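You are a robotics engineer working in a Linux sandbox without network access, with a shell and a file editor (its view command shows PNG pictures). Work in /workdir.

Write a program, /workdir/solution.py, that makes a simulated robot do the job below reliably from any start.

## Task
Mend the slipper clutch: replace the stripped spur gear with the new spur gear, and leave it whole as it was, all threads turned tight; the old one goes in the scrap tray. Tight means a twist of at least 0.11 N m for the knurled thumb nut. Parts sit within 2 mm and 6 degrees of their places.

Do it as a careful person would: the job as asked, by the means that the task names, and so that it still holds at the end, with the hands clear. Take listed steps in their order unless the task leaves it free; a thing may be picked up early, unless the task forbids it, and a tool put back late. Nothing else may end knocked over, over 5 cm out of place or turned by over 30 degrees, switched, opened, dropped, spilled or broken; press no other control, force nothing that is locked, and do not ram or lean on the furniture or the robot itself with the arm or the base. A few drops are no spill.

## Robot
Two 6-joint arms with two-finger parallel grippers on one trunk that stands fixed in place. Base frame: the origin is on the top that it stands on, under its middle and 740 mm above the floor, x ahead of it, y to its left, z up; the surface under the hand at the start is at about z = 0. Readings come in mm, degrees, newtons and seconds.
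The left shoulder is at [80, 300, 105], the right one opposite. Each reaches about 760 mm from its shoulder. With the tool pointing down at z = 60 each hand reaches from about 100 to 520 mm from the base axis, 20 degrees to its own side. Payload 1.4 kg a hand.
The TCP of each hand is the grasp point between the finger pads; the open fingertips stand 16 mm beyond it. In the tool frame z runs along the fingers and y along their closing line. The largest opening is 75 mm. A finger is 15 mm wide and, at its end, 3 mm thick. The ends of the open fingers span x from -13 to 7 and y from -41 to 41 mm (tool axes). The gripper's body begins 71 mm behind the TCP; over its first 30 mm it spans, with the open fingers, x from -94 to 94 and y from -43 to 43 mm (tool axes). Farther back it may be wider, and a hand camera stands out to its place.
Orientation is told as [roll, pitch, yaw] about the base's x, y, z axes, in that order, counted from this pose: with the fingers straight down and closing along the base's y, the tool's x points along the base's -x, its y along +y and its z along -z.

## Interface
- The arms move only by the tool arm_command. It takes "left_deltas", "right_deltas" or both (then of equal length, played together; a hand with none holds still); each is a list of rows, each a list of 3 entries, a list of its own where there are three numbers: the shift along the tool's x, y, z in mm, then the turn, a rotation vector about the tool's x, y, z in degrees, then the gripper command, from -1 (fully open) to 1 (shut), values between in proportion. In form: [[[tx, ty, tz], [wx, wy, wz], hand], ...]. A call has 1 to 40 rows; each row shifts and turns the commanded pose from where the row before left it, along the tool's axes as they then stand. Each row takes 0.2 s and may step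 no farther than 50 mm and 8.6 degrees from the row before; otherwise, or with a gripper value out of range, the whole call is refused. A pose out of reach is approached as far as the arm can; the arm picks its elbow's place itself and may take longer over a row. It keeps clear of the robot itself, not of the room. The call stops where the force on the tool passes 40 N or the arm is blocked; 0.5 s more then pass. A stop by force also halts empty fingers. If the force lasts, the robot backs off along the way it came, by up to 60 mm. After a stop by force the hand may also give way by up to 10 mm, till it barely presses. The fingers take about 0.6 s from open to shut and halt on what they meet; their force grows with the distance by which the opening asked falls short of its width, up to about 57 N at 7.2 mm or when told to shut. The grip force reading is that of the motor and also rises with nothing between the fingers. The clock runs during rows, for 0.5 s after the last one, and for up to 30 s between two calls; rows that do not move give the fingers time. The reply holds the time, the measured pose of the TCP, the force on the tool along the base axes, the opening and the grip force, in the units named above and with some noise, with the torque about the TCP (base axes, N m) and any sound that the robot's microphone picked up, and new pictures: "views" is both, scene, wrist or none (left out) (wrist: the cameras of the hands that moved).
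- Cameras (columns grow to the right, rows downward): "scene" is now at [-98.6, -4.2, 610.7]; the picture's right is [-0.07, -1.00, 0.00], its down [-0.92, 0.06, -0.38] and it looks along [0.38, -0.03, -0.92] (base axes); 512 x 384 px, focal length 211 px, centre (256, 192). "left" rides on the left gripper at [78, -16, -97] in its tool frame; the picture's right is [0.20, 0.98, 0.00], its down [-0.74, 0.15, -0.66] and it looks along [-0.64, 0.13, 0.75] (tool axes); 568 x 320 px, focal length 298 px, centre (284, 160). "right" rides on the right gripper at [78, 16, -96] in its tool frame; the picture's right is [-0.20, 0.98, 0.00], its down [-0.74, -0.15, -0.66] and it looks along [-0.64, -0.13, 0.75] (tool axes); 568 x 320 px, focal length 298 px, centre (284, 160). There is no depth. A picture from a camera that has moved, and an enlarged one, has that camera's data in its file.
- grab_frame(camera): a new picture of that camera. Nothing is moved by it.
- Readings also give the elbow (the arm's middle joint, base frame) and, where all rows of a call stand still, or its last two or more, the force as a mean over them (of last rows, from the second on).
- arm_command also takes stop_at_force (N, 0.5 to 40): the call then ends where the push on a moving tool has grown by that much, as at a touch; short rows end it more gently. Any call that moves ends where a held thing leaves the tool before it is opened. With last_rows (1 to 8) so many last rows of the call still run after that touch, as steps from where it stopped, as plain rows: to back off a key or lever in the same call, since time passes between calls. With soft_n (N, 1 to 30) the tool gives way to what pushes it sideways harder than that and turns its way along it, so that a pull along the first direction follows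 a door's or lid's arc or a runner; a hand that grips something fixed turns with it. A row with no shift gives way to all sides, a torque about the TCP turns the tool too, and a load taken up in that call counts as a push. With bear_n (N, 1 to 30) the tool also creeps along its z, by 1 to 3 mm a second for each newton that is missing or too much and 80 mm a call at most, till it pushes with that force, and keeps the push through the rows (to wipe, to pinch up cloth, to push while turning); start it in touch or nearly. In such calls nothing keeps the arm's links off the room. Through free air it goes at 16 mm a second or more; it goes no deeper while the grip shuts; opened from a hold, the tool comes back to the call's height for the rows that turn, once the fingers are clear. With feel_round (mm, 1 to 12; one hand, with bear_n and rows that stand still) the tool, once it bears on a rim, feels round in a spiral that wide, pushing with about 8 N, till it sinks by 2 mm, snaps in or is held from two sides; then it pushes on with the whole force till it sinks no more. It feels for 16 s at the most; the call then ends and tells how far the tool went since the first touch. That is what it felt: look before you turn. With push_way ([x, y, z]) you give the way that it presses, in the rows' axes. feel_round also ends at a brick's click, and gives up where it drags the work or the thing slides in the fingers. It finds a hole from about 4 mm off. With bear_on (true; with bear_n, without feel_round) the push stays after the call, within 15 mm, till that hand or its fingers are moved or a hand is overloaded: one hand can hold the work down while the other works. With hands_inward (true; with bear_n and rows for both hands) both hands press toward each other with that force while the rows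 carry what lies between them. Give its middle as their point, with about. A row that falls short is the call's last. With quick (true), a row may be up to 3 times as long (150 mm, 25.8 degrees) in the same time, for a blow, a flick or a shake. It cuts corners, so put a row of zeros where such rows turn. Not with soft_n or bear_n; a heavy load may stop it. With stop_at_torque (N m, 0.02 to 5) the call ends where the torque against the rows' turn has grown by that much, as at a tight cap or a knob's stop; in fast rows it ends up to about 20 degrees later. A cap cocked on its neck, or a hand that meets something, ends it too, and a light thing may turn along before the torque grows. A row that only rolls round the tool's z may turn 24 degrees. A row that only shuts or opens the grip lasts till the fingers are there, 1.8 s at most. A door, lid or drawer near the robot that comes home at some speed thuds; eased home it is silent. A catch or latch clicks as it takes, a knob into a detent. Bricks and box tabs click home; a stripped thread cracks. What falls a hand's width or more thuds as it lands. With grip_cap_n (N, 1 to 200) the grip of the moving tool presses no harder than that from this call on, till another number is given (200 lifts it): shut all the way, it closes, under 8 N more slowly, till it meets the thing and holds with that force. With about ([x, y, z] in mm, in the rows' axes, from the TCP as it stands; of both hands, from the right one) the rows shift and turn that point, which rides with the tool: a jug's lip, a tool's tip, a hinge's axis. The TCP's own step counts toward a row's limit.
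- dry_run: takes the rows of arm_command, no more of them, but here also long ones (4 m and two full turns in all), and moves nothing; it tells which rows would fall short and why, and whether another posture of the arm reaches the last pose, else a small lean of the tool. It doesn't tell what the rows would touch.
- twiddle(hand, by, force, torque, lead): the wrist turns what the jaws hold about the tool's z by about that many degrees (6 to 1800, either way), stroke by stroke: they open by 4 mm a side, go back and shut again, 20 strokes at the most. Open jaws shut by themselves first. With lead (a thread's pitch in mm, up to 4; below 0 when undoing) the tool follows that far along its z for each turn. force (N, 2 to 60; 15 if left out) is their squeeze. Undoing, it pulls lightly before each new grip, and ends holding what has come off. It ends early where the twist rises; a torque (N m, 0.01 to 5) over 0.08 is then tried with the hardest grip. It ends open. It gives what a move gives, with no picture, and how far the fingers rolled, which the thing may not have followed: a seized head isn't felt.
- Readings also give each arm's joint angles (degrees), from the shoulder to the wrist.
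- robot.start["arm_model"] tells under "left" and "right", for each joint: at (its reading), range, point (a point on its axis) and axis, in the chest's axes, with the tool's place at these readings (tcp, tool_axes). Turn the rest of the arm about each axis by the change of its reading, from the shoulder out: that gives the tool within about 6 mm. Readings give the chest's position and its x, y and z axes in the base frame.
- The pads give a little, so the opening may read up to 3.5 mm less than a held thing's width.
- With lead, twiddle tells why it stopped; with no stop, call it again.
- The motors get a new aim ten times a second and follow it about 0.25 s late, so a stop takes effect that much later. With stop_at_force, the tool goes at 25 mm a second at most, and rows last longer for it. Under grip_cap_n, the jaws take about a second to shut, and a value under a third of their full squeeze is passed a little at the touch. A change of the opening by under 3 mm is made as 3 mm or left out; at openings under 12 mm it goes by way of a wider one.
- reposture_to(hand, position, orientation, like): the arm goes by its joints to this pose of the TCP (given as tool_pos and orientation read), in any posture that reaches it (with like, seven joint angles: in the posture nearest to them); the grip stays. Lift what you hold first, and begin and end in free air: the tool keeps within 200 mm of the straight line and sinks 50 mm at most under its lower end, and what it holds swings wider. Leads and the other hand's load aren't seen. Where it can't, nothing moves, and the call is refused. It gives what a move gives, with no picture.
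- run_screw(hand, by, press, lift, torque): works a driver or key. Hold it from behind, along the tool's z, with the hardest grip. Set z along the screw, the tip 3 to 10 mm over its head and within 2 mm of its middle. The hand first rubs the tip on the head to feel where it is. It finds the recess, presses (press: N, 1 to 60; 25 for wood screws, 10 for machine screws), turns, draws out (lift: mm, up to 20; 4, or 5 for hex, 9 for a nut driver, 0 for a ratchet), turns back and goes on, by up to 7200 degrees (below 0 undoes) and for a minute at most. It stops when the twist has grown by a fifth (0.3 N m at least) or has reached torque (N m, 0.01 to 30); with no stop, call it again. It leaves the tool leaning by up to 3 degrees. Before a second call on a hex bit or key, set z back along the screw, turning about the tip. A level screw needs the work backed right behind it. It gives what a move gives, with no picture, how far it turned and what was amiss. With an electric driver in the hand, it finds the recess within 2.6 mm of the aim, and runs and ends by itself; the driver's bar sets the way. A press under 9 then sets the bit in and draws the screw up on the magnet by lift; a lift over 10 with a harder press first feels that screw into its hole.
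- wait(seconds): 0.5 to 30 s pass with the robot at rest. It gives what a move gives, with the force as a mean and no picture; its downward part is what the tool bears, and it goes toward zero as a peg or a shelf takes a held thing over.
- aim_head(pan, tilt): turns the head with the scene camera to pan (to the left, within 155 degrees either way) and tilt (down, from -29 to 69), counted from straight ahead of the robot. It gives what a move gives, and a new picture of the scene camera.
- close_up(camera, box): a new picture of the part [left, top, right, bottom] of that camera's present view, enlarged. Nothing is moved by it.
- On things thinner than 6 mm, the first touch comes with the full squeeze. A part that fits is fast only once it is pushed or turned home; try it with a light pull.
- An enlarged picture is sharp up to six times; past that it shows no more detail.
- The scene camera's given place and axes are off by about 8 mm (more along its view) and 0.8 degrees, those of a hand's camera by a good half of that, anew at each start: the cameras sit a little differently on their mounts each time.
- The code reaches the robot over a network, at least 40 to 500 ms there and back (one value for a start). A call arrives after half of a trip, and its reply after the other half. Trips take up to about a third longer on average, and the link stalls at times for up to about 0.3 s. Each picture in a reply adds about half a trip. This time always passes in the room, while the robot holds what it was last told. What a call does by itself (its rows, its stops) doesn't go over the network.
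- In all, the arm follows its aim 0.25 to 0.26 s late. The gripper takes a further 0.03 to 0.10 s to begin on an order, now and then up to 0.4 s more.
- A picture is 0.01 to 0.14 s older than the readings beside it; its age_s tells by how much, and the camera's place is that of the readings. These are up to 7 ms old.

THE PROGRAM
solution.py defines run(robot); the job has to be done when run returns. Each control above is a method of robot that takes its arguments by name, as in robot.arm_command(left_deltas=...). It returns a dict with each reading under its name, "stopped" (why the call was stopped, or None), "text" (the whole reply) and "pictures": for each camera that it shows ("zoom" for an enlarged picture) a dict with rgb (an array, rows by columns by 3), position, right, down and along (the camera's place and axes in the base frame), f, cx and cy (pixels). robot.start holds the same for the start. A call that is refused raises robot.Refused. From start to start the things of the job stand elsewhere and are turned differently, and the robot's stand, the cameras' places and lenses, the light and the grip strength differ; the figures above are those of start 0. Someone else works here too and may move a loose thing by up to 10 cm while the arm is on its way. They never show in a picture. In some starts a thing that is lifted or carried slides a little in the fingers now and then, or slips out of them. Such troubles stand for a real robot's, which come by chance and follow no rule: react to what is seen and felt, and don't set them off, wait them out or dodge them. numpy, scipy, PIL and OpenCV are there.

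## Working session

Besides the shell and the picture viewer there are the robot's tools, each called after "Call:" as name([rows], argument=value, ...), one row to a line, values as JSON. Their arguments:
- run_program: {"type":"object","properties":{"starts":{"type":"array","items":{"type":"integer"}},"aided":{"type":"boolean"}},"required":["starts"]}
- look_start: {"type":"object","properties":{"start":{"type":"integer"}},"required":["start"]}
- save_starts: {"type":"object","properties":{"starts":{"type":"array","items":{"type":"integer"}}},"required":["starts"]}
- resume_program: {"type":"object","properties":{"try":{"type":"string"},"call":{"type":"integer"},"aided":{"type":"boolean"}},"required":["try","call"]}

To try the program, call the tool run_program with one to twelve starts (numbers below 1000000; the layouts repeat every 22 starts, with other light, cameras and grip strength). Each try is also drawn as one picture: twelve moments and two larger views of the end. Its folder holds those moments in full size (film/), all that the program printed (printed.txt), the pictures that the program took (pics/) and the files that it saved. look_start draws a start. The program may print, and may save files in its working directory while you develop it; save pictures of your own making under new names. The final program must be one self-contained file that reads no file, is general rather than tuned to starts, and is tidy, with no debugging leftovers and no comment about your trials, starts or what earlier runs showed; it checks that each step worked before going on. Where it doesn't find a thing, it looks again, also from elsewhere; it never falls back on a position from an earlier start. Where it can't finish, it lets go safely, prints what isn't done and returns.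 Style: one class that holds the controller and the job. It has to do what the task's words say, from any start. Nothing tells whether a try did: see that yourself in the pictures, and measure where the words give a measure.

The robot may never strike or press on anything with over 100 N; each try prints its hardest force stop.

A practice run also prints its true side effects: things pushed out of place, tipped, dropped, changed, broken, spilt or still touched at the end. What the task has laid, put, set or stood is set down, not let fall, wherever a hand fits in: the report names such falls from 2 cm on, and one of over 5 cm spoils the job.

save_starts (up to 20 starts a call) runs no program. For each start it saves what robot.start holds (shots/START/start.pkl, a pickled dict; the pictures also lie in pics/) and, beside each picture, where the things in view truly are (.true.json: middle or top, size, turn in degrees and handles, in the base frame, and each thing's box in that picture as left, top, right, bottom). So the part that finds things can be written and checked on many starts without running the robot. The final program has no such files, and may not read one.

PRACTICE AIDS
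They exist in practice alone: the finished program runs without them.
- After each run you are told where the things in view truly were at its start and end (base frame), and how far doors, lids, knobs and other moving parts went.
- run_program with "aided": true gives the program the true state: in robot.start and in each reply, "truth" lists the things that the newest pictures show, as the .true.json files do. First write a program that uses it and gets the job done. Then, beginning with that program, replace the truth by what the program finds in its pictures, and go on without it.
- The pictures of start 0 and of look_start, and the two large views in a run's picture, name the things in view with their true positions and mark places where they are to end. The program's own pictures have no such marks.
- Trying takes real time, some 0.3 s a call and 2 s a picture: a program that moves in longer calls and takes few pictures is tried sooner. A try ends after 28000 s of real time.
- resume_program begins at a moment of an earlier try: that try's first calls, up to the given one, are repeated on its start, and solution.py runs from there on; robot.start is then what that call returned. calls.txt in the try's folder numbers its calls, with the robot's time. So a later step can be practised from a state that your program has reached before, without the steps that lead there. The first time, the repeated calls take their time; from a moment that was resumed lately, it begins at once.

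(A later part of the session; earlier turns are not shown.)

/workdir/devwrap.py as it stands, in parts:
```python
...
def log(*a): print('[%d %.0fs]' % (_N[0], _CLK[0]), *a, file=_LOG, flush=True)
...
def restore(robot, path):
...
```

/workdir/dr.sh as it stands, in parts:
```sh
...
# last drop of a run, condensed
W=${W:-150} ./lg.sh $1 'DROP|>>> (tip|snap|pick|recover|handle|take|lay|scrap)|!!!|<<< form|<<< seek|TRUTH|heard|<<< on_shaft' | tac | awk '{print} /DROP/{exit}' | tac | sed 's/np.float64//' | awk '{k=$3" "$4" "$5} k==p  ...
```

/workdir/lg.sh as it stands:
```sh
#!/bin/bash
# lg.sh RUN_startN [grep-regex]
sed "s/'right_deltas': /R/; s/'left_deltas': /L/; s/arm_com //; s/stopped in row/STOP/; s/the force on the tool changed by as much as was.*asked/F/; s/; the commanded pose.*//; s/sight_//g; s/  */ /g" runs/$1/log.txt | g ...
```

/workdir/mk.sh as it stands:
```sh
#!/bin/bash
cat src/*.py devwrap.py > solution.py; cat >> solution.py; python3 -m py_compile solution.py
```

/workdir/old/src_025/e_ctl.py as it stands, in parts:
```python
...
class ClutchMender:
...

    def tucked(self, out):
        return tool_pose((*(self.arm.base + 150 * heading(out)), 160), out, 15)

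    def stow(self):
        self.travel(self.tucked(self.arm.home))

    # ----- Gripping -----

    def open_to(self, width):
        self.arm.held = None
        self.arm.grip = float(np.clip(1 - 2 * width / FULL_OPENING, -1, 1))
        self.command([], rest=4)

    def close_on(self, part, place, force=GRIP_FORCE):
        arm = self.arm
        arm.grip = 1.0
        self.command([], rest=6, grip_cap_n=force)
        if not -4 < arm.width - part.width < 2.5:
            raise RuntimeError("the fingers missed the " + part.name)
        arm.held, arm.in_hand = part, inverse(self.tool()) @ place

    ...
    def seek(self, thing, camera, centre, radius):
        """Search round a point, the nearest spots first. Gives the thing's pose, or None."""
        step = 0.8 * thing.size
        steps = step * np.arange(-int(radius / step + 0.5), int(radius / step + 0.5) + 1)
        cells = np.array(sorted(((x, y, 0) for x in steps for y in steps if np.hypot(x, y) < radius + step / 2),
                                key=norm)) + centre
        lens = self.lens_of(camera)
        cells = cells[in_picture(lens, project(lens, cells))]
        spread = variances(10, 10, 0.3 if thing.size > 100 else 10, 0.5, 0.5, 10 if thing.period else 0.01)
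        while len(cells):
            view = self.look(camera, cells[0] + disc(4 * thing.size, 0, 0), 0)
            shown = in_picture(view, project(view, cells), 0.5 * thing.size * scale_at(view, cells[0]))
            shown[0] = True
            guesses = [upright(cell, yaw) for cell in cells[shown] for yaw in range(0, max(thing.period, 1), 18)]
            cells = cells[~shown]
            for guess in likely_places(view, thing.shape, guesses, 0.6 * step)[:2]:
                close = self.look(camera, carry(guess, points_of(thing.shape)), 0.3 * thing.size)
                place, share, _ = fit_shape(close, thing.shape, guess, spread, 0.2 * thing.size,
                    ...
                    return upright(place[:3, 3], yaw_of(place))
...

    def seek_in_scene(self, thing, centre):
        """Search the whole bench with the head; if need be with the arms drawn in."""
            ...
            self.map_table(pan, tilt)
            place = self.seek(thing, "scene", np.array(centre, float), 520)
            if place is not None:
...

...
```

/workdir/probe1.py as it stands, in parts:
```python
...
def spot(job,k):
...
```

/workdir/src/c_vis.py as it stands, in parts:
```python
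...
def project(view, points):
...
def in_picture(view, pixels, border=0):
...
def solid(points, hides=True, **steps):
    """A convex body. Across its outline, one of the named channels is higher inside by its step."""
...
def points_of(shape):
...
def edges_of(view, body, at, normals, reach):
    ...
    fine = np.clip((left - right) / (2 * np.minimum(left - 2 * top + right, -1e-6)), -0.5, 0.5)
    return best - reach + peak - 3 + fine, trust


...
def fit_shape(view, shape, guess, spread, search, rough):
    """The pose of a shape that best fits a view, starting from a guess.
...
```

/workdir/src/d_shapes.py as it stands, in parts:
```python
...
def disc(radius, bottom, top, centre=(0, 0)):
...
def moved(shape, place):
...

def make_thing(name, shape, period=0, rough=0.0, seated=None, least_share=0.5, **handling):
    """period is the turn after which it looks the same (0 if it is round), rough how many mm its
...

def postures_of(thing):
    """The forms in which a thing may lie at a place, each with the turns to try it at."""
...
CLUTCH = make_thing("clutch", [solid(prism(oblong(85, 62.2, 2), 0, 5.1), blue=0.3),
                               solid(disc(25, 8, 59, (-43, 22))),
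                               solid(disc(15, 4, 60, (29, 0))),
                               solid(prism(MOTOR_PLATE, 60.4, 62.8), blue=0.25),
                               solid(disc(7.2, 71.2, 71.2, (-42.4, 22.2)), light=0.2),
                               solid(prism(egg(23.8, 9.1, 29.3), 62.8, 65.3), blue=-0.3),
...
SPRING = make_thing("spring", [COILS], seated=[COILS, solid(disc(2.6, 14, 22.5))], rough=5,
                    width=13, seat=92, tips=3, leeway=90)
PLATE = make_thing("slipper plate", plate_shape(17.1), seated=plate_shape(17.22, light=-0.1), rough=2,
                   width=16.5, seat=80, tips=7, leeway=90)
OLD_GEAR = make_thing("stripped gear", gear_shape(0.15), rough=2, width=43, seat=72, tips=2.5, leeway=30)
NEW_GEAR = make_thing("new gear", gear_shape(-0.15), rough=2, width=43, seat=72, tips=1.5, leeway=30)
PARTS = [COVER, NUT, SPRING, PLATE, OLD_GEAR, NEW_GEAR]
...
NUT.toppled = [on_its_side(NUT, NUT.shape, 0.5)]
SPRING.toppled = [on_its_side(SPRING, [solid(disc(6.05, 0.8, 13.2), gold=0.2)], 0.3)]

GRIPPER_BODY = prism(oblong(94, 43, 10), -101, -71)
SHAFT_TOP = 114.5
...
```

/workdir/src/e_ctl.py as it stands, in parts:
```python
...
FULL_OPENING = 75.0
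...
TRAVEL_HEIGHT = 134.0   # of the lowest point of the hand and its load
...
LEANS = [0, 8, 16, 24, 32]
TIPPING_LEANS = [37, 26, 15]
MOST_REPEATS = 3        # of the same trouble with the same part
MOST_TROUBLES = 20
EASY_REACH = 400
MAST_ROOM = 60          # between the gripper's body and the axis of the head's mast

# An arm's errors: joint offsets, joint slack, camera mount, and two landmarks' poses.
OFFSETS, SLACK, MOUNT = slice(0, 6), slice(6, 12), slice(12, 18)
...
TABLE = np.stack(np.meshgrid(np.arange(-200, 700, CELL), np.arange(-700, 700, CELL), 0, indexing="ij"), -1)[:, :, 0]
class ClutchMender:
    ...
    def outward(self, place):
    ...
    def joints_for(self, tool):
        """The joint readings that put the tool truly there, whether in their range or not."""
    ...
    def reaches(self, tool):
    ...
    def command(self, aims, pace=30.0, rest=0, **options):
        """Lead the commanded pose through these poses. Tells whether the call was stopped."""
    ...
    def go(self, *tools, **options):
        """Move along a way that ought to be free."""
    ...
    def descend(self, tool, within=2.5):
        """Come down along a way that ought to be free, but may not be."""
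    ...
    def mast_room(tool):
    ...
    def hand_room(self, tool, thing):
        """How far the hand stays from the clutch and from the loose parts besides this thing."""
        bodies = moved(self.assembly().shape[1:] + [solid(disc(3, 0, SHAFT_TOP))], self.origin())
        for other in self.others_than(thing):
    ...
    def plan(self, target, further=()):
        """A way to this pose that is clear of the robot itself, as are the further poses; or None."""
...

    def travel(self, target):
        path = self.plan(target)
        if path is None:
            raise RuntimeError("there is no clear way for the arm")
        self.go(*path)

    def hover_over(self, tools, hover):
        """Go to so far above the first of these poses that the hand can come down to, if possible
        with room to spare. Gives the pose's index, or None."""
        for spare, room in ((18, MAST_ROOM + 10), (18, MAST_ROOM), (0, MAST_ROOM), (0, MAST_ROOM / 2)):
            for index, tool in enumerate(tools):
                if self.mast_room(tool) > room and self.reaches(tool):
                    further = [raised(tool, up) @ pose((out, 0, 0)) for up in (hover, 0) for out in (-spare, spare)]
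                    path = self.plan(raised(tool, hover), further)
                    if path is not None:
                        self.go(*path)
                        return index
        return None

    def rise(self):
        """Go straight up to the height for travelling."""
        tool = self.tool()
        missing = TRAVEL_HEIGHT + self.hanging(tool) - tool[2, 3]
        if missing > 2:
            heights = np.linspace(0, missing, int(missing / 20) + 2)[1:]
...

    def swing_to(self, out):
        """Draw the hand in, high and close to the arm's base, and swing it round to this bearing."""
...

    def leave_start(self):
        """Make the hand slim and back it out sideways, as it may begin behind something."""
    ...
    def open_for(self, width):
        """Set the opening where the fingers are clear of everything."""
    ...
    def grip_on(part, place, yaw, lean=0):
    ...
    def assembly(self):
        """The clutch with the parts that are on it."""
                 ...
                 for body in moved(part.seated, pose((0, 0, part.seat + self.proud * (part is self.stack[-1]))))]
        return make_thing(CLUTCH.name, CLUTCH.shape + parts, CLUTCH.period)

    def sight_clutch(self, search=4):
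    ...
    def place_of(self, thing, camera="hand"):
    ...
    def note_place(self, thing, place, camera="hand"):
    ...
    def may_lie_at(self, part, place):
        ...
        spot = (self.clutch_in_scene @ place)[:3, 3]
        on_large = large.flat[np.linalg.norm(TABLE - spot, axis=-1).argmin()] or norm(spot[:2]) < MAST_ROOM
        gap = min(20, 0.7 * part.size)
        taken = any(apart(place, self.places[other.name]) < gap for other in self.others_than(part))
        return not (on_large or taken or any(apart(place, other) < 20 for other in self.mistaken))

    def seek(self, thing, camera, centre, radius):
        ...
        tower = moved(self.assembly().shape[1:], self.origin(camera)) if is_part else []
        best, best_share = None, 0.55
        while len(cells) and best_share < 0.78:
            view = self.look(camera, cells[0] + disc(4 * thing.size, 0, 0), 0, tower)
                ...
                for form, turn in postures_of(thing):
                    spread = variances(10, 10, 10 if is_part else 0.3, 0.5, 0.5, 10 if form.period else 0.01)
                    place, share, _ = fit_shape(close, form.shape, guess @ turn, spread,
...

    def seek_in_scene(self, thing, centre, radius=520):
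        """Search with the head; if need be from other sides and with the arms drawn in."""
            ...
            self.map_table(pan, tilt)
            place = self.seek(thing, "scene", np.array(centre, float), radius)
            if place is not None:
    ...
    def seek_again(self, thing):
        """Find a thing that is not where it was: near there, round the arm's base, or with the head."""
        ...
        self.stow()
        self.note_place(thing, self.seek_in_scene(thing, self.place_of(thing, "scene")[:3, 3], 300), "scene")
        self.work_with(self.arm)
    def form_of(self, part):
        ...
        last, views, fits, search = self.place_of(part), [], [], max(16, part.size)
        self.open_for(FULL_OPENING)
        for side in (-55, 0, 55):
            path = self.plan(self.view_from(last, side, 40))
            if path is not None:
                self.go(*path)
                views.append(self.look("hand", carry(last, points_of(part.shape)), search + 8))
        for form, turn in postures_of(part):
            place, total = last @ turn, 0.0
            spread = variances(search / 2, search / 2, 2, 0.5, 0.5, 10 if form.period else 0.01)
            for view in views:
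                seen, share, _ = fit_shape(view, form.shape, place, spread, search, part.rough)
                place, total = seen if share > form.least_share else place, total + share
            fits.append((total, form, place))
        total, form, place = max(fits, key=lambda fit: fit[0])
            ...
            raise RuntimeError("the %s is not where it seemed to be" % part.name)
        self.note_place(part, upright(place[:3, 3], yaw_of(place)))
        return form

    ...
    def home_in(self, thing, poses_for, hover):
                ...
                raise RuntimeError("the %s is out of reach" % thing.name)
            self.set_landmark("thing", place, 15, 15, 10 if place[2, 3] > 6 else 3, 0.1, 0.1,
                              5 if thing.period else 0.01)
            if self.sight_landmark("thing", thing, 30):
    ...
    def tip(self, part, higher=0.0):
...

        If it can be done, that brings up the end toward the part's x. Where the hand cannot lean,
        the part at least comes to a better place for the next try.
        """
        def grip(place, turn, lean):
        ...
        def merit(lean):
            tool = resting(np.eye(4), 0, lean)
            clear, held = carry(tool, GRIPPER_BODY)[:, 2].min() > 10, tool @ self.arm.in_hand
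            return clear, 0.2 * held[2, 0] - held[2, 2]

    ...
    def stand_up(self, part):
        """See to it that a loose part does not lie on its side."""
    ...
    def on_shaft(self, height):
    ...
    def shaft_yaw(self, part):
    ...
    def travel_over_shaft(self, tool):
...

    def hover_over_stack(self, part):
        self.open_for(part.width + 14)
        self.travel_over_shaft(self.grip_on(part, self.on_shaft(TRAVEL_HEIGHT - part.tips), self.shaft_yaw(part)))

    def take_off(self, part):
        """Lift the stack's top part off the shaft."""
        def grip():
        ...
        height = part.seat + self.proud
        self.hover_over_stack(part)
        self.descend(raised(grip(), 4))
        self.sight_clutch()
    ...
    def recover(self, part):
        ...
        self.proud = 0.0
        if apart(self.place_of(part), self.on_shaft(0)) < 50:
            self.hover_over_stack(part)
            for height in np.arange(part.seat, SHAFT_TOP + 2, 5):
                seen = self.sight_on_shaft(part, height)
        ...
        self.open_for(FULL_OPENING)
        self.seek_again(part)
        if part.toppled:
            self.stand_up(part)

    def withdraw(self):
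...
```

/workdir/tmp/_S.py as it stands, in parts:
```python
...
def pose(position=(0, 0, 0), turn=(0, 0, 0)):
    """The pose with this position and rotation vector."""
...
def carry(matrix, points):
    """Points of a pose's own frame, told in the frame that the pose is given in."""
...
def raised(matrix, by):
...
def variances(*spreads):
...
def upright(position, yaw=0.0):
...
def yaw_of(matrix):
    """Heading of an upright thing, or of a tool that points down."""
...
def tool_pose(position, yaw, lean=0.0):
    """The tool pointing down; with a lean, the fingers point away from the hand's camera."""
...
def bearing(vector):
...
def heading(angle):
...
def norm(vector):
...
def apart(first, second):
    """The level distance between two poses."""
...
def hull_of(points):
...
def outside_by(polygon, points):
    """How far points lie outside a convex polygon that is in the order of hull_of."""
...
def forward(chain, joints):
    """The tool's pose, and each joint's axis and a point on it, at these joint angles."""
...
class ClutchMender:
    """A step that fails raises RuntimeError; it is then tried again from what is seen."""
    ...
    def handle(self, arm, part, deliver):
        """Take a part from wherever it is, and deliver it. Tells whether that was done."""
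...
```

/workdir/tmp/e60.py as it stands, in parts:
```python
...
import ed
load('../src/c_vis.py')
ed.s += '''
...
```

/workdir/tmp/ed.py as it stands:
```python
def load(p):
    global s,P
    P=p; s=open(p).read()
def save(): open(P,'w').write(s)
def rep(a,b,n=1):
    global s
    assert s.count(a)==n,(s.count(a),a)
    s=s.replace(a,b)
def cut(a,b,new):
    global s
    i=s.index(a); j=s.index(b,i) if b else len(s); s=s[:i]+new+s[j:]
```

```bash
cd /workdir; cp old/src_053/c_vis.py src/c_vis.py; cd tmp; cat > e61.py <<'E'
from ed import *
import ed
load('../src/c_vis.py')
ed.s += '''

def shown_share(view, shape, place):
    """How much of a shape's outline is in the picture and not hidden."""
    corners = hull_of(project(view, carry(place, points_of(shape))))
    sides = np.roll(corners, -1, 0) - corners
    shown = in_picture(view, corners + sides / 2, 4)
    for cover in view["hidden"]:
        shown &= outside_by(cover, corners + sides / 2) > 4
    return np.average(shown, weights=np.hypot(*sides.T) + 1e-9)


def fit_lying(view, thing, guess, shifts, search, rough):
    """Fit a thing that may lie there, give or take these shifts. Gives its place and a merit up to 1."""
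    spread = variances(*shifts, thing.sway + 0.4, thing.sway + 0.4, 10 if thing.period else 0.01)
    place, share, _ = fit_shape(view, thing.shape, guess, spread, search, rough)
    merit = share * min(1.0, shown_share(view, thing.shape, place) / 0.7) * (1 - thing.sway / 40)
    return upright(place[:3, 3], yaw_of(place)), merit
'''
save()

load('../src/d_shapes.py')
cut('def make_thing', 'def postures_of', '''def make_thing(name, shape, period=0, rough=0.0, seated=None, least_share=0.5, sway=0.1, up=(1, 0, 0), **handling):
    """period is the turn after which it looks the same (0 if it is round), rough how many mm its
    distance may be misjudged by its outline, seated its shape as it shows on the shaft, least_share
    how much of its outline has to be seen, sway how far it may tilt, and up the way that tipping
    it is to bring upward."""
    extent = np.ptp(points_of(shape), axis=0)
    return SimpleNamespace(name=name, shape=shape, seated=seated or shape, toppled=[], sway=sway, up=up,
                           size=extent[:2].max(), length=extent[0], height=extent[2],
                           period=period, rough=rough, least_share=least_share, **handling)


def on_its_side(part, shape, least_share, flank=0):
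    """A part as it lies on its flank at this bearing: its top toward x, its origin where it is gripped."""
    shape = moved(shape, pose(turn=(0, 90, 0)) @ pose(turn=(0, 0, -flank)))
    low, high = points_of(shape).min(0), points_of(shape).max(0)
    origin = np.array([max((low[0] + high[0]) / 2, high[0] - 16), (low[1] + high[1]) / 2, low[2]])
    return make_thing(part.name, moved(shape, pose(-origin)), period=part.period or 180, rough=part.rough,
                      least_share=least_share, width=high[1] - low[1], tips=0.4 * part.tips)


def leaning(part, tilt):
    """A flat part as it lies with one side up on something."""
    lift = part.size / 2 * np.sin(np.radians(abs(tilt)))
    place = pose((0, 0, lift), (0, tilt, 0))
    return make_thing(part.name, moved(part.shape, place), period=360, rough=part.rough, sway=6, up=place[:3, 2],
                      width=part.width, tips=part.tips + lift - 2)


''')
rep('''SPRING.toppled = [on_its_side(SPRING, [solid(disc(6.05, 0.8, 13.2), gold=0.2)], 0.3)]
''', '''SPRING.toppled = [on_its_side(SPRING, [solid(disc(6.05, 0.8, 13.2), gold=0.2)], 0.3)]
PLATE.toppled, OLD_GEAR.toppled, NEW_GEAR.toppled = ([leaning(part, 18), leaning(part, -18)] for part in PARTS[3:])
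''')
save()

load('../src/e_ctl.py')
rep('''MAST_ROOM = 60          # between the gripper's body and the axis of the head's mast
''', '''MAST_ROOM = 60          # between the gripper's body and the axis of the head's mast
FOOT_ROOM = 90          # round the axis of an arm's base
''')
rep('''        bodies = moved(self.assembly().shape[1:] + [solid(disc(3, 0, SHAFT_TOP))], self.origin())''',
    '''        bodies = moved(self.assembly().shape + [solid(disc(3, 0, SHAFT_TOP))], self.origin())''')
cut('    def travel(self, target):', '    def rise(self):', '''    def travel(self, target):
        path = self.plan(target)
        if path is None:
            self.draw_in()
            path = self.plan(target)
        if path is None:
            raise RuntimeError("there is no clear way for the arm")
        self.go(*path)

    def hover_over(self, tools, hover):
        """Go to the first of these poses that the hand can come down to, if possible with room to
        spare, but stay so much higher, back along the fingers. Gives the pose's index, or None."""
        for spare, room in ((18, MAST_ROOM + 10), (18, MAST_ROOM), (0, MAST_ROOM), (0, MAST_ROOM / 2)):
            for index, tool in enumerate(tools):
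                if self.mast_room(tool) > room and self.reaches(tool):
                    above = tool @ pose((0, 0, hover / tool[2, 2]))
                    further = [step @ pose((out, 0, 0)) for step in (above, tool) for out in (-spare, spare)]
                    path = self.plan(above, further)
                    if path is not None:
                        self.go(*path)
                        return index
        return None

''')
cut('    def swing_to(self, out):', '    def leave_start', '''    def tucked(self, out):
        """A pose that is high and close to the arm's base, at this bearing."""
        return tool_pose((*(self.arm.base + 150 * heading(out)), 220), out, 28)

    def draw_in(self):
        """Get out of an awkward posture, by way of the joints."""
        self.rise()
        ends = self.arm.joints, self.joints_for(self.tucked(self.outward(self.tool())))
        self.command([forward(self.arm.chain, joints)[0] for joints in np.linspace(*ends, 12)[1:]])

    def swing_to(self, out):
        """Tuck the hand in and swing it round to this bearing."""
        if self.arm.at_start:
            self.leave_start()
        now = self.outward(self.tool())
        if self.arm.at_work:
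            self.travel(self.tucked(now))
        self.go(*[self.tucked(angle) for angle in np.linspace(now, out, int(abs(out - now) / 8) + 2)])

''')
rep('''        on_large = large.flat[np.linalg.norm(TABLE - spot, axis=-1).argmin()] or norm(spot[:2]) < MAST_ROOM
''', '''        on_large = large.flat[np.linalg.norm(TABLE - spot, axis=-1).argmin()]
        on_robot = norm(spot[:2]) < MAST_ROOM or any(norm(spot[:2] - arm.base) < FOOT_ROOM for arm in self.arms)
''')
rep('return not (on_large or taken or', 'return not (on_large or on_robot or taken or')
rep('while len(cells) and best_share < 0.78:', 'while len(cells):')
rep('best, best_share = None, 0.55', 'best, best_merit = None, 0.55')
cut('''                    spread = variances(10, 10, 10 if is_part''', '        return best\n', '''                    place, merit = fit_lying(close, form, guess @ turn, (10, 10, 10 if is_part else 0.3),
                                             0.2 * thing.size, 20 if camera == "scene" else thing.rough + 1)
                    if merit > best_merit:
                        best, best_merit = place, merit
                    if merit >= 0.78:
                        return place
''')
rep('def seek_in_scene(self, thing, centre, radius=520):', 'def seek_in_scene(self, thing, centre):')
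rep('np.array(centre, float), radius)', 'np.array(centre, float), 520)')
rep('self.place_of(thing, "scene")[:3, 3], 300), "scene")', 'self.place_of(thing, "scene")[:3, 3]), "scene")')
cut('''            spread = variances(search / 2, search / 2, 2''', '            fits.append((total', '''            for view in views:
                seen, merit = fit_lying(view, form, place, (search / 2, search / 2, 2), search, part.rough)
                place, total = seen if merit > form.least_share else place, total + merit
''')
rep('''        self.note_place(part, upright(place[:3, 3], yaw_of(place)))
        return form''', '''        self.note_place(part, place)
        return form''')
rep('''10 if place[2, 3] > 6 else 3, 0.1, 0.1,
''', '''10 if place[2, 3] > 6 else 3, thing.sway, thing.sway,
''')
rep('''        If it can be done, that brings up the end toward the part's x. Where the hand cannot lean,
        the part at least comes to a better place for the next try.''', '''        If it can be done, that brings the part's own "up" upward. Where the hand cannot lean, the
        part at least comes to a better place for the next try.''')
rep('''            clear, held = carry(tool, GRIPPER_BODY)[:, 2].min() > 10, tool @ self.arm.in_hand
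            return clear, 0.2 * held[2, 0] - held[2, 2]''', '''            upward = (tool @ self.arm.in_hand)[2, :3] @ part.up
            return carry(tool, GRIPPER_BODY)[:, 2].min() > 10, abs(upward) + 0.2 * upward''')
cut('    def hover_over_stack', '    def take_off', '''    def over_stack(self, part):
        return self.grip_on(part, self.on_shaft(TRAVEL_HEIGHT - part.tips), self.shaft_yaw(part))

''')
rep('''        self.hover_over_stack(part)
        self.descend(raised(grip(), 4))''', '''        self.open_for(part.width + 14)
        self.travel_over_shaft(self.over_stack(part))
        self.descend(raised(grip(), 4))''')
rep('''        if apart(self.place_of(part), self.on_shaft(0)) < 50:
            self.hover_over_stack(part)
''', '''        self.open_for(FULL_OPENING)
        if apart(self.place_of(part), self.on_shaft(0)) < 80:
            self.travel(self.over_stack(part))
            self.sight_clutch()
''')
rep('''                    return
        self.open_for(FULL_OPENING)
        self.seek_again(part)
        if part.toppled:
            self.stand_up(part)
''', '''                    return
        self.seek_again(part)
        self.stand_up(part)
''')
save()
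E
python3 e61.py; cd ..; grep -n "def postures_of" -A8 src/d_shapes.py; grep -n "def seek_again" -A16 src/e_ctl.py
```

```text
81:def postures_of(thing):
82-    """The forms in which a thing may lie at a place, each with the turns to try it at."""
83-    turns = [(thing, turn) for turn in range(0, max(thing.period, 1), 30 if thing.toppled else 180)]
84-    turns += [(form, turn) for form in thing.toppled for turn in range(-60, 120, 30)]
85-    return [(form, upright((0, 0, 0), turn)) for form, turn in turns]
86-
87-
88-MOTOR_PLATE = rounded([(x, side * y) for x, y in ((-20, 12), (8, 20), (40, 10)) for side in (-1, 1)], 13)
89-CLUTCH = make_thing("clutch", [solid(prism(oblong(85, 62.2, 2), 0, 5.1), blue=0.3),
568:    def seek_again(self, thing):
569-        """Find a thing that is not where it was: near there, round the arm's base, or with the head."""
570-        last = self.place_of(thing)
571-        around = [pose((*(self.arm.base + 220 * heading(self.outward(last) + turn)), 0)) for turn in (-45, 45, -90, 90)]
572-        for centre, side in [(last, side) for side in (0, 50, -50)] + [(centre, 0) for centre in around]:
573-            path = self.plan(self.view_from(centre, side))
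574-            if path is not None:
575-                self.go(*path)
576-                place = self.seek(thing, "hand", centre[:3, 3], 130)
577-                if place is not None:
578-                    return self.note_place(thing, place)
579-        self.stow()
580-        self.note_place(thing, self.seek_in_scene(thing, self.place_of(thing, "scene")[:3, 3]), "scene")
581-        self.work_with(self.arm)
582-
583-    def form_of(self, part):
584-        """Look at a loose part from several sides, and note its place. Gives the form in which it lies."""
```

```bash
cd /workdir/tmp; cat > e62.py <<'E'
from ed import *
import ed
load('../src/d_shapes.py')
cut('def make_thing', 'def on_its_side', '''def make_thing(name, shape, **traits):
    """A thing with its shape, and with those of its traits that differ from the usual ones."""
    extent = np.ptp(points_of(shape), axis=0)
    usual = {"period": 0,               # the turn after which it looks the same; 0 if it is round
             "rough": 0.0,              # how many mm its distance may be misjudged by its outline
             "least_share": 0.5,        # how much of its outline has to be seen
             "sway": 0.1,               # how far it may be tilted
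             "seated": shape,           # its shape as it shows on the shaft
             "toppled": [],             # the other forms in which it may come to lie
             "up": (1, 0, 0),           # the way that tipping it is to bring upward
             "leans": (37, 26, 15)}     # of the hand that takes it to tip it
    return SimpleNamespace(name=name, shape=shape, size=extent[:2].max(), length=extent[0], height=extent[2],
                           **{**usual, **traits})


''')
rep('''    return make_thing(part.name, moved(part.shape, place), period=360, rough=part.rough, sway=6, up=place[:3, 2],
                      width=part.width, tips=part.tips + lift - 2)''', '''    return make_thing(part.name, moved(part.shape, place), period=360, rough=part.rough, sway=6,
                      up=place[:3, 2], leans=(), width=part.width, tips=part.tips + lift - 2)''')
save()
load('../src/e_ctl.py')
rep('TIPPING_LEANS = [37, 26, 15]\n', '')
rep('TIPPING_LEANS', 'part.leans', 2)
rep('CLUTCH.shape + parts, CLUTCH.period)', 'CLUTCH.shape + parts, period=CLUTCH.period)')
rep('while len(cells):', 'while len(cells) and best_merit < 0.78:')
rep('''                    if merit >= 0.78:
                        return place
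''', '''                if best_merit >= 0.78:
                    break
''')
save()
E
python3 e62.py; cd ..; cat > r1.py <<'E'
def run(robot):
    import os
    spec = dict(l.split() for l in open('/workdir/tmp/resume.txt'))
    key = '%.0f' % (robot.start['clock'])
    print(key)
E
grep -n "make_thing(" src/*.py | cut -c1-150; ls runs/053_start2221/ck* runs/053_start2219/ck* runs/053_start2216/ck* runs/053_start2222/ck* runs/053_start2217/ck* runs/053_start2226/ck* | xargs -n1 basename | tr '\n' ' '
```

```text
src/d_shapes.py:53:def make_thing(name, shape, **traits):
src/d_shapes.py:73:    return make_thing(part.name, moved(shape, pose(-origin)), period=part.period or 180, rough=part.rough,
src/d_shapes.py:81:    return make_thing(part.name, moved(part.shape, place), period=360, rough=part.rough, sway=6,
src/d_shapes.py:93:CLUTCH = make_thing("clutch", [solid(prism(oblong(85, 62.2, 2), 0, 5.1), blue=0.3),
src/d_shapes.py:102:TRAY = make_thing("scrap tray", [solid(prism(oblong(65, 50, 12), 0, 25), red=0.25)], period=180, rough=5)
src/d_shapes.py:106:COVER = make_thing("gear cover", [solid(HOOD, grey=0.08, light=-0.15)], period=360, rough=1,
src/d_shapes.py:108:NUT = make_thing("thumb nut", [solid(np.vstack([disc(9.86, 0.6, 9.3), disc(9, 0, 10)]), red=0.25)], rough=1,
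src/d_shapes.py:110:SPRING = make_thing("spring", [COILS], seated=[COILS, solid(disc(2.6, 14, 22.5))], rough=5,
src/d_shapes.py:112:PLATE = make_thing("slipper plate", plate_shape(17.1), seated=plate_shape(17.22, light=-0.1), rough=2,
src/d_shapes.py:114:OLD_GEAR = make_thing("stripped gear", gear_shape(0.15), rough=2, width=43, seat=72, tips=2.5, leeway=30)
src/d_shapes.py:115:NEW_GEAR = make_thing("new gear", gear_shape(-0.15), rough=2, width=43, seat=72, tips=1.5, leeway=30)
src/e_ctl.py:425:        fingers = make_thing("fingers", finger_shape(self.arm.width), least_share=0.6)
src/e_ctl.py:451:        return make_thing(CLUTCH.name, CLUTCH.shape + parts, period=CLUTCH.period)
ck_111_recover.pkl ck_137_recover.pkl ck_162_recover.pkl ck_187_recover.pkl ck_27_cover.pkl ck_68_recover.pkl ck_89_tip.pkl ck_114_recover.pkl ck_131_recover.pkl ck_148_recover.pkl ck_165_recover.pkl ck_21_cover.pkl ck_57_recover.pkl ck_75_recover.pkl ck_96_recover.pkl ck_123_tip.pkl ck_15_cover.pkl ck_176_recover.pkl ck_200_tip.pkl ck_305_recover.pkl ck_372_recover.pkl ck_51_recover.pkl ck_74_tip.pkl ck_76_recover.pkl ck_12_cover.pkl ck_181_recover.pkl ck_219_spring.pkl ck_240_recover.pkl ck_350_plate.pkl ck_370_recover.pkl ck_398_gear.pkl ck_437_recover.pkl ck_458_recover.pkl ck_46_recover.pkl ck_472_recover.pkl ck_526_gear.pkl ck_554_recover.pkl ck_651_recover.pkl ck_748_recover.pkl ck_847_recover.pkl ck_85_nut.pkl ck_18_cover.pkl ck_200_recover.pkl ck_238_spring.pkl ck_259_recover.pkl ck_274_tip.pkl ck_283_recover.pkl ck_299_tip.pkl ck_367_recover.pkl ck_427_tip.pkl ck_438_recover.pkl ck_471_tip.pkl ck_56_recover.pkl ck_95_nut.pkl ck_15_gear.pkl ck_57_recover.pkl 
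```

```bash
cd /workdir; cat > res.py <<'E'
CASES = {'053_start2226/ck_57_recover': 'NEW_GEAR', '053_start2219/ck_51_recover': 'COVER', '053_start2216/ck_68_recover': 'COVER',
         '053_start2217/ck_57_recover': 'COVER', '053_start2222/ck_259_recover': 'SPRING', '053_start2221/ck_554_recover': 'NEW_GEAR',
         '053_start2212/ck_54_recover': 'COVER'}
class _Stop(BaseException): pass
def run(robot):
    def miss(case):
        j = restore(robot, '/workdir/runs/%s.pkl' % case)
        return norm(j.arm.read[:3, 3] - robot.start[j.arm.name + '_tool_pos'])
    case = min(CASES, key=miss); job = restore(robot, '/workdir/runs/%s.pkl' % case); part = globals()[CASES[case]]; n0 = _N[0]
    job.troubles = []
    look = ClutchMender.look
    def look_(self, *a, **k):
        if _N[0] - n0 > 300: raise _Stop()
        return look(self, *a, **k)
    ClutchMender.look = look_
    work = ClutchMender.work_with; first = [1]
    def work_(self, arm):
        if first: first.pop(); raise RuntimeError('resumed')
        return work(self, arm)
    ClutchMender.work_with = work_
    globals()['print'] = lambda *a, **k: __import__('builtins').print(*a, **k) if 'file' in k else log('PRINT', *a)
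    try: ok = job.handle(job.arm, part, job.lay_aside)
    except _Stop: ok = 'lost'
    _sys.stdout.write('%s %s %d\n' % (case, ok, _N[0] - n0))
E
./mk.sh < res.py
```

```text
(no output)
```

Call:
resume_program(try="053_start2226", call=57, aided=true)

```text
start 2226: the program ran to its end; ended at 252 s after 301 calls; force stops 0; side effects: none; picture: runs/054_start2226/film.png
truly, at the start (base frame, mm): new spur gear middle [143.0, 166.0, 24.0], turned -83.0 degrees; gear cover middle [284.0, -101.0, 92.0], turned -45.0 degrees; scrap tray top [431.0, -276.0, 4.0], turned -45.0 degrees; scrap tray middle [431.0, -276.0, 13.0], turned -45.0 degrees; leaflet middle [551.0, -6.0, 133.0], turned -38.0 degrees; peg block middle [150.0, 114.0, 13.0], turned -83.0 degrees
truly, at the end (base frame, mm): new spur gear middle [108.0, 205.0, 12.0], turned 149.0 degrees; gear cover middle [284.0, -101.0, 92.0], turned -45.0 degrees; scrap tray top [431.0, -276.0, 4.0], turned -45.0 degrees; peg block middle [150.0, 114.0, 13.0], turned -83.0 degrees; scrap tray middle [431.0, -276.0, 13.0], turned -45.0 degrees
053_start2226/ck_57_recover lost 301
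```

Call:
resume_program(try="053_start2219", call=51, aided=true)

```text
start 2219: the program ran to its end; ended at 612 s after 276 calls; force stops 0; side effects: none; picture: runs/055_start2219/film.png
truly, at the start (base frame, mm): new spur gear middle [136.0, 75.0, 24.0], turned -42.0 degrees; gear cover middle [284.0, -171.0, 92.0], turned -45.0 degrees; scrap tray top [431.0, -346.0, 4.0], turned -45.0 degrees; scrap tray middle [431.0, -346.0, 13.0], turned -45.0 degrees; peg block middle [175.0, 40.0, 13.0], turned -42.0 degrees; leaflet middle [517.0, -6.0, 133.0], turned -54.0 degrees
truly, at the end (base frame, mm): new spur gear middle [136.0, 75.0, 24.0], turned -42.0 degrees; slipper plate middle [279.0, -166.0, 86.0], turned -45.0 degrees; knurled thumb nut middle [279.0, -166.0, 111.0], turned -45.0 degrees; gear cover middle [251.0, -331.0, 29.0], turned -9.0 degrees; stripped spur gear middle [279.0, -166.0, 76.0], turned -45.0 degrees; scrap tray top [431.0, -346.0, 4.0], turned -45.0 degrees; scrap tray middle [431.0, -346.0, 13.0], turned -45.0 degrees; peg block middle [175.0, 40.0, 13.0], turned -42.0 degrees; leaflet middle [517.0, -6.0, 133.0], turned -54.0 degrees
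053_start2219/ck_51_recover True 276
```

Call:
resume_program(try="053_start2216", call=68, aided=true)

```text
start 2216: the program ran to its end; ended at 364 s after 232 calls; force stops 0; side effects: none; picture: runs/056_start2216/film.png
truly, at the start (base frame, mm): new spur gear middle [413.0, 194.0, 24.0], turned -119.0 degrees; gear cover middle [182.0, -2.0, 92.0], turned -135.0 degrees; scrap tray top [7.0, -148.0, 4.0], turned -135.0 degrees; peg block middle [387.0, 148.0, 13.0], turned -119.0 degrees; leaflet middle [443.0, -119.0, 133.0], turned -123.0 degrees; scrap tray middle [7.0, -148.0, 13.0], turned -135.0 degrees
truly, at the end (base frame, mm): new spur gear middle [413.0, 194.0, 24.0], turned -119.0 degrees; slipper plate middle [187.0, 4.0, 86.0], turned -135.0 degrees; knurled thumb nut middle [187.0, 4.0, 111.0], turned -135.0 degrees; gear cover middle [266.0, 162.0, 29.0], turned -32.0 degrees; stripped spur gear middle [187.0, 4.0, 76.0], turned -135.0 degrees; scrap tray top [7.0, -148.0, 4.0], turned -135.0 degrees; peg block middle [387.0, 148.0, 13.0], turned -119.0 degrees; leaflet middle [443.0, -119.0, 133.0], turned -123.0 degrees; scrap tray middle [7.0, -148.0, 13.0], turned -135.0 degrees; duct tape middle [99.0, -587.0, 24.0], turned -135.0 degrees
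053_start2216/ck_68_recover True 232
```

```bash
cd /workdir; ls -d runs/05[4-9]*
```

```text
runs/054_start2226
runs/055_start2219
runs/056_start2216
```

```bash
cd /workdir; for r in 054_start2226 055_start2219 056_start2216; do echo == $r; W=130 ./lg.sh $r '>>> (tip|snap|pick|recover|handle|take|lay|scrap)|!!! (tip|pick|lay|form|seek)|<<< form|<<< seek \[|TRUTH|heard' | sed 's/np.float64//' | head -32; ls runs/$r/*.jpg | wc -l; done
```

```text
== 054_start2226
[57 0s] >>> handle left new gear
[57 0s] >>> recover new gear
[69 76s] <<< seek [109.78 199.74 -0.08 0. 0. -68.17]
[79 83s] !!! form_of the new gear is not where it seemed to be
[79 83s] >>> recover new gear
[152 133s] <<< seek [ 91.32 192.28 -0.39 0. 0. 90.78]
[163 143s] !!! form_of the new gear is not where it seemed to be
[163 143s] >>> recover new gear
[308 205s] !!! seek_again the new gear is not to be found
[309 215s] >>> recover new gear
156
== 055_start2219
[51 0s] >>> handle right gear cover
[51 0s] >>> recover gear cover
[66 102s] <<< seek [ 358.22 -279.2 -7.5 -0. -0. -160.54]
[76 125s] <<< form_of (360, (65.11473670974873))
[76 125s] >>> tip gear cover
[86 149s] TRUTH gear cover ([341.0, -278.0, 23.0], -70.0, 90) -> ([339.0, -279.0, 23.0], -71.0, 90)
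[88 151s] TRUTH gear cover ([339.0, -279.0, 23.0], -71.0, 90) -> ([336.0, -280.0, 23.0], -71.0, 90)
[89 151s] !!! tip the gear cover is not between the fingers
[89 151s] >>> recover gear cover
[104 174s] <<< seek [ 348.74 -282.8 -5. -0. -0. -160.94]
[114 193s] <<< form_of (360, (65.11473670974873))
[114 193s] >>> tip gear cover
[122 213s] TRUTH gear cover ([336.0, -280.0, 23.0], -71.0, 90) -> ([338.0, -281.0, 23.0], -70.0, 90)
[123 215s] TRUTH gear cover ([338.0, -281.0, 23.0], -70.0, 90) -> ([326.0, -284.0, 27.0], -73.0, 98)
[124 218s] TRUTH gear cover ([326.0, -284.0, 27.0], -73.0, 98) -> ([330.0, -283.0, 23.0], -70.0, 90)
[128 221s] !!! tip the gear cover is not between the fingers
[128 221s] >>> recover gear cover
[143 244s] <<< seek [ 342.85 -285.44 -4.9 -0. -0. -160.54]
[153 264s] <<< form_of (360, (65.11473670974873))
[153 264s] >>> tip gear cover
[161 283s] TRUTH gear cover ([330.0, -283.0, 23.0], -70.0, 90) -> ([328.0, -284.0, 23.0], -70.0, 90)
[164 288s] TRUTH gear cover ([328.0, -284.0, 23.0], -70.0, 90) -> ([326.0, -284.0, 23.0], -70.0, 90)
[167 291s] TRUTH gear cover ([326.0, -284.0, 23.0], -70.0, 90) -> ([322.0, -287.0, 23.0], -70.0, 90)
[168 294s] TRUTH gear cover ([322.0, -287.0, 23.0], -70.0, 90) -> ([313.0, -290.0, 23.0], -70.0, 90)
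[177 317s] TRUTH gear cover ([313.0, -290.0, 23.0], -70.0, 90) -> ([140.0, -77.0, 23.0], 66.0, 90)
[189 335s] <<< form_of (360, (65.11473670974873))
[189 335s] >>> tip gear cover
[230 431s] TRUTH gear cover ([140.0, -77.0, 23.0], 66.0, 90) -> ([267.0, -490.0, 29.0], 111.0, 180)
[242 449s] <<< form_of (360, 53)
[242 449s] >>> pick_up gear cover
[250 467s] !!! pick_up the gear cover is not between the fingers
[250 467s] >>> recover gear cover
1149
== 056_start2216
[68 0s] >>> handle left gear cover
[68 0s] >>> recover gear cover
[80 82s] <<< seek [222.57 130.92 13.12 0. 0. 21.66]
[90 100s] <<< form_of (360, (54.4))
[90 100s] >>> tip gear cover
[140 136s] <<< seek [ 206.24 118.68 2.8 -0. -0. -158.29]
[148 152s] TRUTH gear cover ([198.0, 117.0, 27.0], -68.0, 90) -> ([201.0, 119.0, 32.0], -61.0, 90)
[151 154s] TRUTH gear cover ([201.0, 119.0, 32.0], -61.0, 90) -> ([202.0, 118.0, 32.0], -61.0, 89)
[152 154s] !!! tip the gear cover is not between the fingers
[152 154s] >>> recover gear cover
[153 156s] TRUTH gear cover ([202.0, 118.0, 32.0], -61.0, 89) -> ([199.0, 120.0, 31.0], -58.0, 90)
[163 162s] <<< seek [233.83 121.84 3.71 0. 0. 31.08]
[173 180s] <<< form_of (360, (65.11473670974873))
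[173 180s] >>> tip gear cover
[216 249s] TRUTH gear cover ([199.0, 120.0, 31.0], -58.0, 90) -> ([265.0, 170.0, 29.0], 154.0, 180)
[228 264s] <<< form_of (360, 53)
[228 264s] >>> pick_up gear cover
[242 284s] >>> lay_aside gear cover
[251 299s] TRUTH gear cover ([265.0, 170.0, 29.0], 154.0, 180) -> ([156.0, 168.0, 29.0], -129.0, 180)
[252 300s] !!! pick_up the gear cover lay the wrong way round
[252 300s] >>> recover gear cover
[264 308s] <<< seek [ 185.59 170.09 2.56 -0. -0. -129.31]
[274 326s] <<< form_of (360, 53)
[274 326s] >>> pick_up gear cover
[285 346s] >>> lay_aside gear cover
[299 362s] TRUTH gear cover ([156.0, 168.0, 29.0], -129.0, 180) -> ([266.0, 162.0, 29.0], -32.0, 180)
736
```

```bash
cd /workdir; W=130 ./lg.sh 054_start2226 | awk -F'[][ ]' '$2>=57 && $2<=79' | grep -v 'share 0.[0-3]' | cut -c1-150 | head -50
```

```text
[57 0s] CHECKPOINT gear
[57 0s] >>> handle left new gear
[57 0s] PRINT Trying again: resumed
[57 0s] CHECKPOINT recover
[57 0s] >>> recover new gear
[58 71s] {L4} [113.8, 149.5, 155.0] [-0.8, -0.4, -65.3] F [0.3, -0.4, 0.8] T [0.01, 0.01, -0.01] w 74.9 0.1 
[58 71s] >>> seek_again new gear
[59 71s] dry_run {L4} ['every row is in reach']
[60 72s] {L3} [112.7, 154.7, 156.1] [-0.8, -0.5, -70.9] F [-0.2, 0.8, -0.6] T [-0.01, 0.0, 0.03] w 74.9 0.1 
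[60 72s] >>> seek new gear
[65 72s] <<< seek None
[66 72s] dry_run {L10} ['every row is in reach']
[67 76s] {L12} [47.5, 175.0, 156.2] [-6.5, -1.2, -21.3] F [0.8, 0.7, -1.5] T [-0.01, -0.02, -0.01] w 74.9 0.1 
[67 76s] >>> seek new gear
[69 76s] f019 fit_lying<seek share 0.99 moved [ -4.45 -2.29 -1.86 -8.97 -38.99 -5.62] at [109.8 199.7 -0.1 -68.2]
[69 76s] f020 fit_lying<seek share 0.99 moved [ -5.44 -1.09 -1.66 -18.23 -31.05 2.59] at [110.6 200.5 -0.2 -32.5]
[69 76s] f021 fit_lying<seek share 0.98 moved [ -5.67 0.51 -1.54 -22. -19.55 5.76] at [110.8 201.5 -0.5 2. ]
[69 76s] f022 fit_lying<seek share 0.98 moved [ -5.02 2.03 -1.5 -19.93 -8.15 5.01] at [110.5 202.4 -0.8 33.7]
[69 76s] f023 fit_lying<seek share 0.98 moved [ -3.65 2.97 -1.55 -12.37 0.72 4.1 ] at [109.8 203.1 -1.2 64.2]
[69 76s] f024 fit_lying<seek share 0.99 moved [-2.02 3.09 -1.62 -2.8 4.52 -1.01] at [108.9 203.3 -1.4 89.1]
[69 76s] f025 fit_lying<seek share 0.98 moved [ 0.58 -2.35 -1.76 -7.91 -3.05 -4.64] at [108. 203.1 -1.5 -64.9]
[69 76s] f026 fit_lying<seek share 0.99 moved [ -0.28 -1.02 -1.86 -16.49 3.6 -8.15] at [107.4 202.5 -1.3 -37.8]
[69 76s] f027 fit_lying<seek share 0.99 moved [ -0.36 0.52 -1.94 -20.44 13.29 -13.23] at [107.1 201.8 -1.1 -11.3]
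[69 76s] f028 fit_lying<seek share 0.99 moved [ 0.3 1.89 -1.97 -19.76 25.12 -12.61] at [107.2 200.8 -0.7 21.7]
[69 76s] <<< seek [109.78 199.74 -0.08 0. 0. -68.17]
[69 76s] >>> stand_up new gear
[69 76s] >>> form_of new gear
[70 79s] {L4} [47.5, 175.0, 156.2] [-6.5, -1.2, -21.3] F [0.8, 0.0, -1.3] T [-0.01, -0.02, -0.01] w 74.9 0.1 
[71 79s] dry_run {L16} left hand would fall short: row 15, 16 (row 15: joint 4 at its end (1 is at the shoulder); short by 23.0 mm
[72 79s] dry_run {L16} left hand would fall short: row 15, 16 (row 15: joint 4 at its end (1 is at the shoulder); short by 23.0 mm
[73 79s] dry_run {L14} left hand would fall short: row 13, 14 (row 13: joint 4 at its end (1 is at the shoulder); short by 19.0 mm
[74 79s] dry_run {L10} ['every row is in reach']
[75 83s] {L9} [128.8, 162.1, 155.9] [-0.8, -0.4, -63.7] F [-0.4, 1.0, -2.0] T [0.0, 0.01, 0.0] w 74.9 0.0 
[77 83s] dry_run {L9} left hand would fall short: row 8, 9 (row 8: joint 4 at its end (1 is at the shoulder); short by 2.0 mm and 
[78 83s] dry_run {L9} left hand would fall short: row 8, 9 (row 8: joint 4 at its end (1 is at the shoulder); short by 21.0 mm and
[79 83s] dry_run {L9} left hand would fall short: row 8, 9 (row 8: joint 4 at its end (1 is at the shoulder); short by 20.0 mm and
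[79 83s] !!! form_of the new gear is not where it seemed to be
[79 83s] !!! stand_up the new gear is not where it seemed to be
[79 83s] !!! recover the new gear is not where it seemed to be
[79 83s] PRINT Trying again: the new gear is not where it seemed to be
[79 83s] CHECKPOINT recover
[79 83s] >>> recover new gear
```

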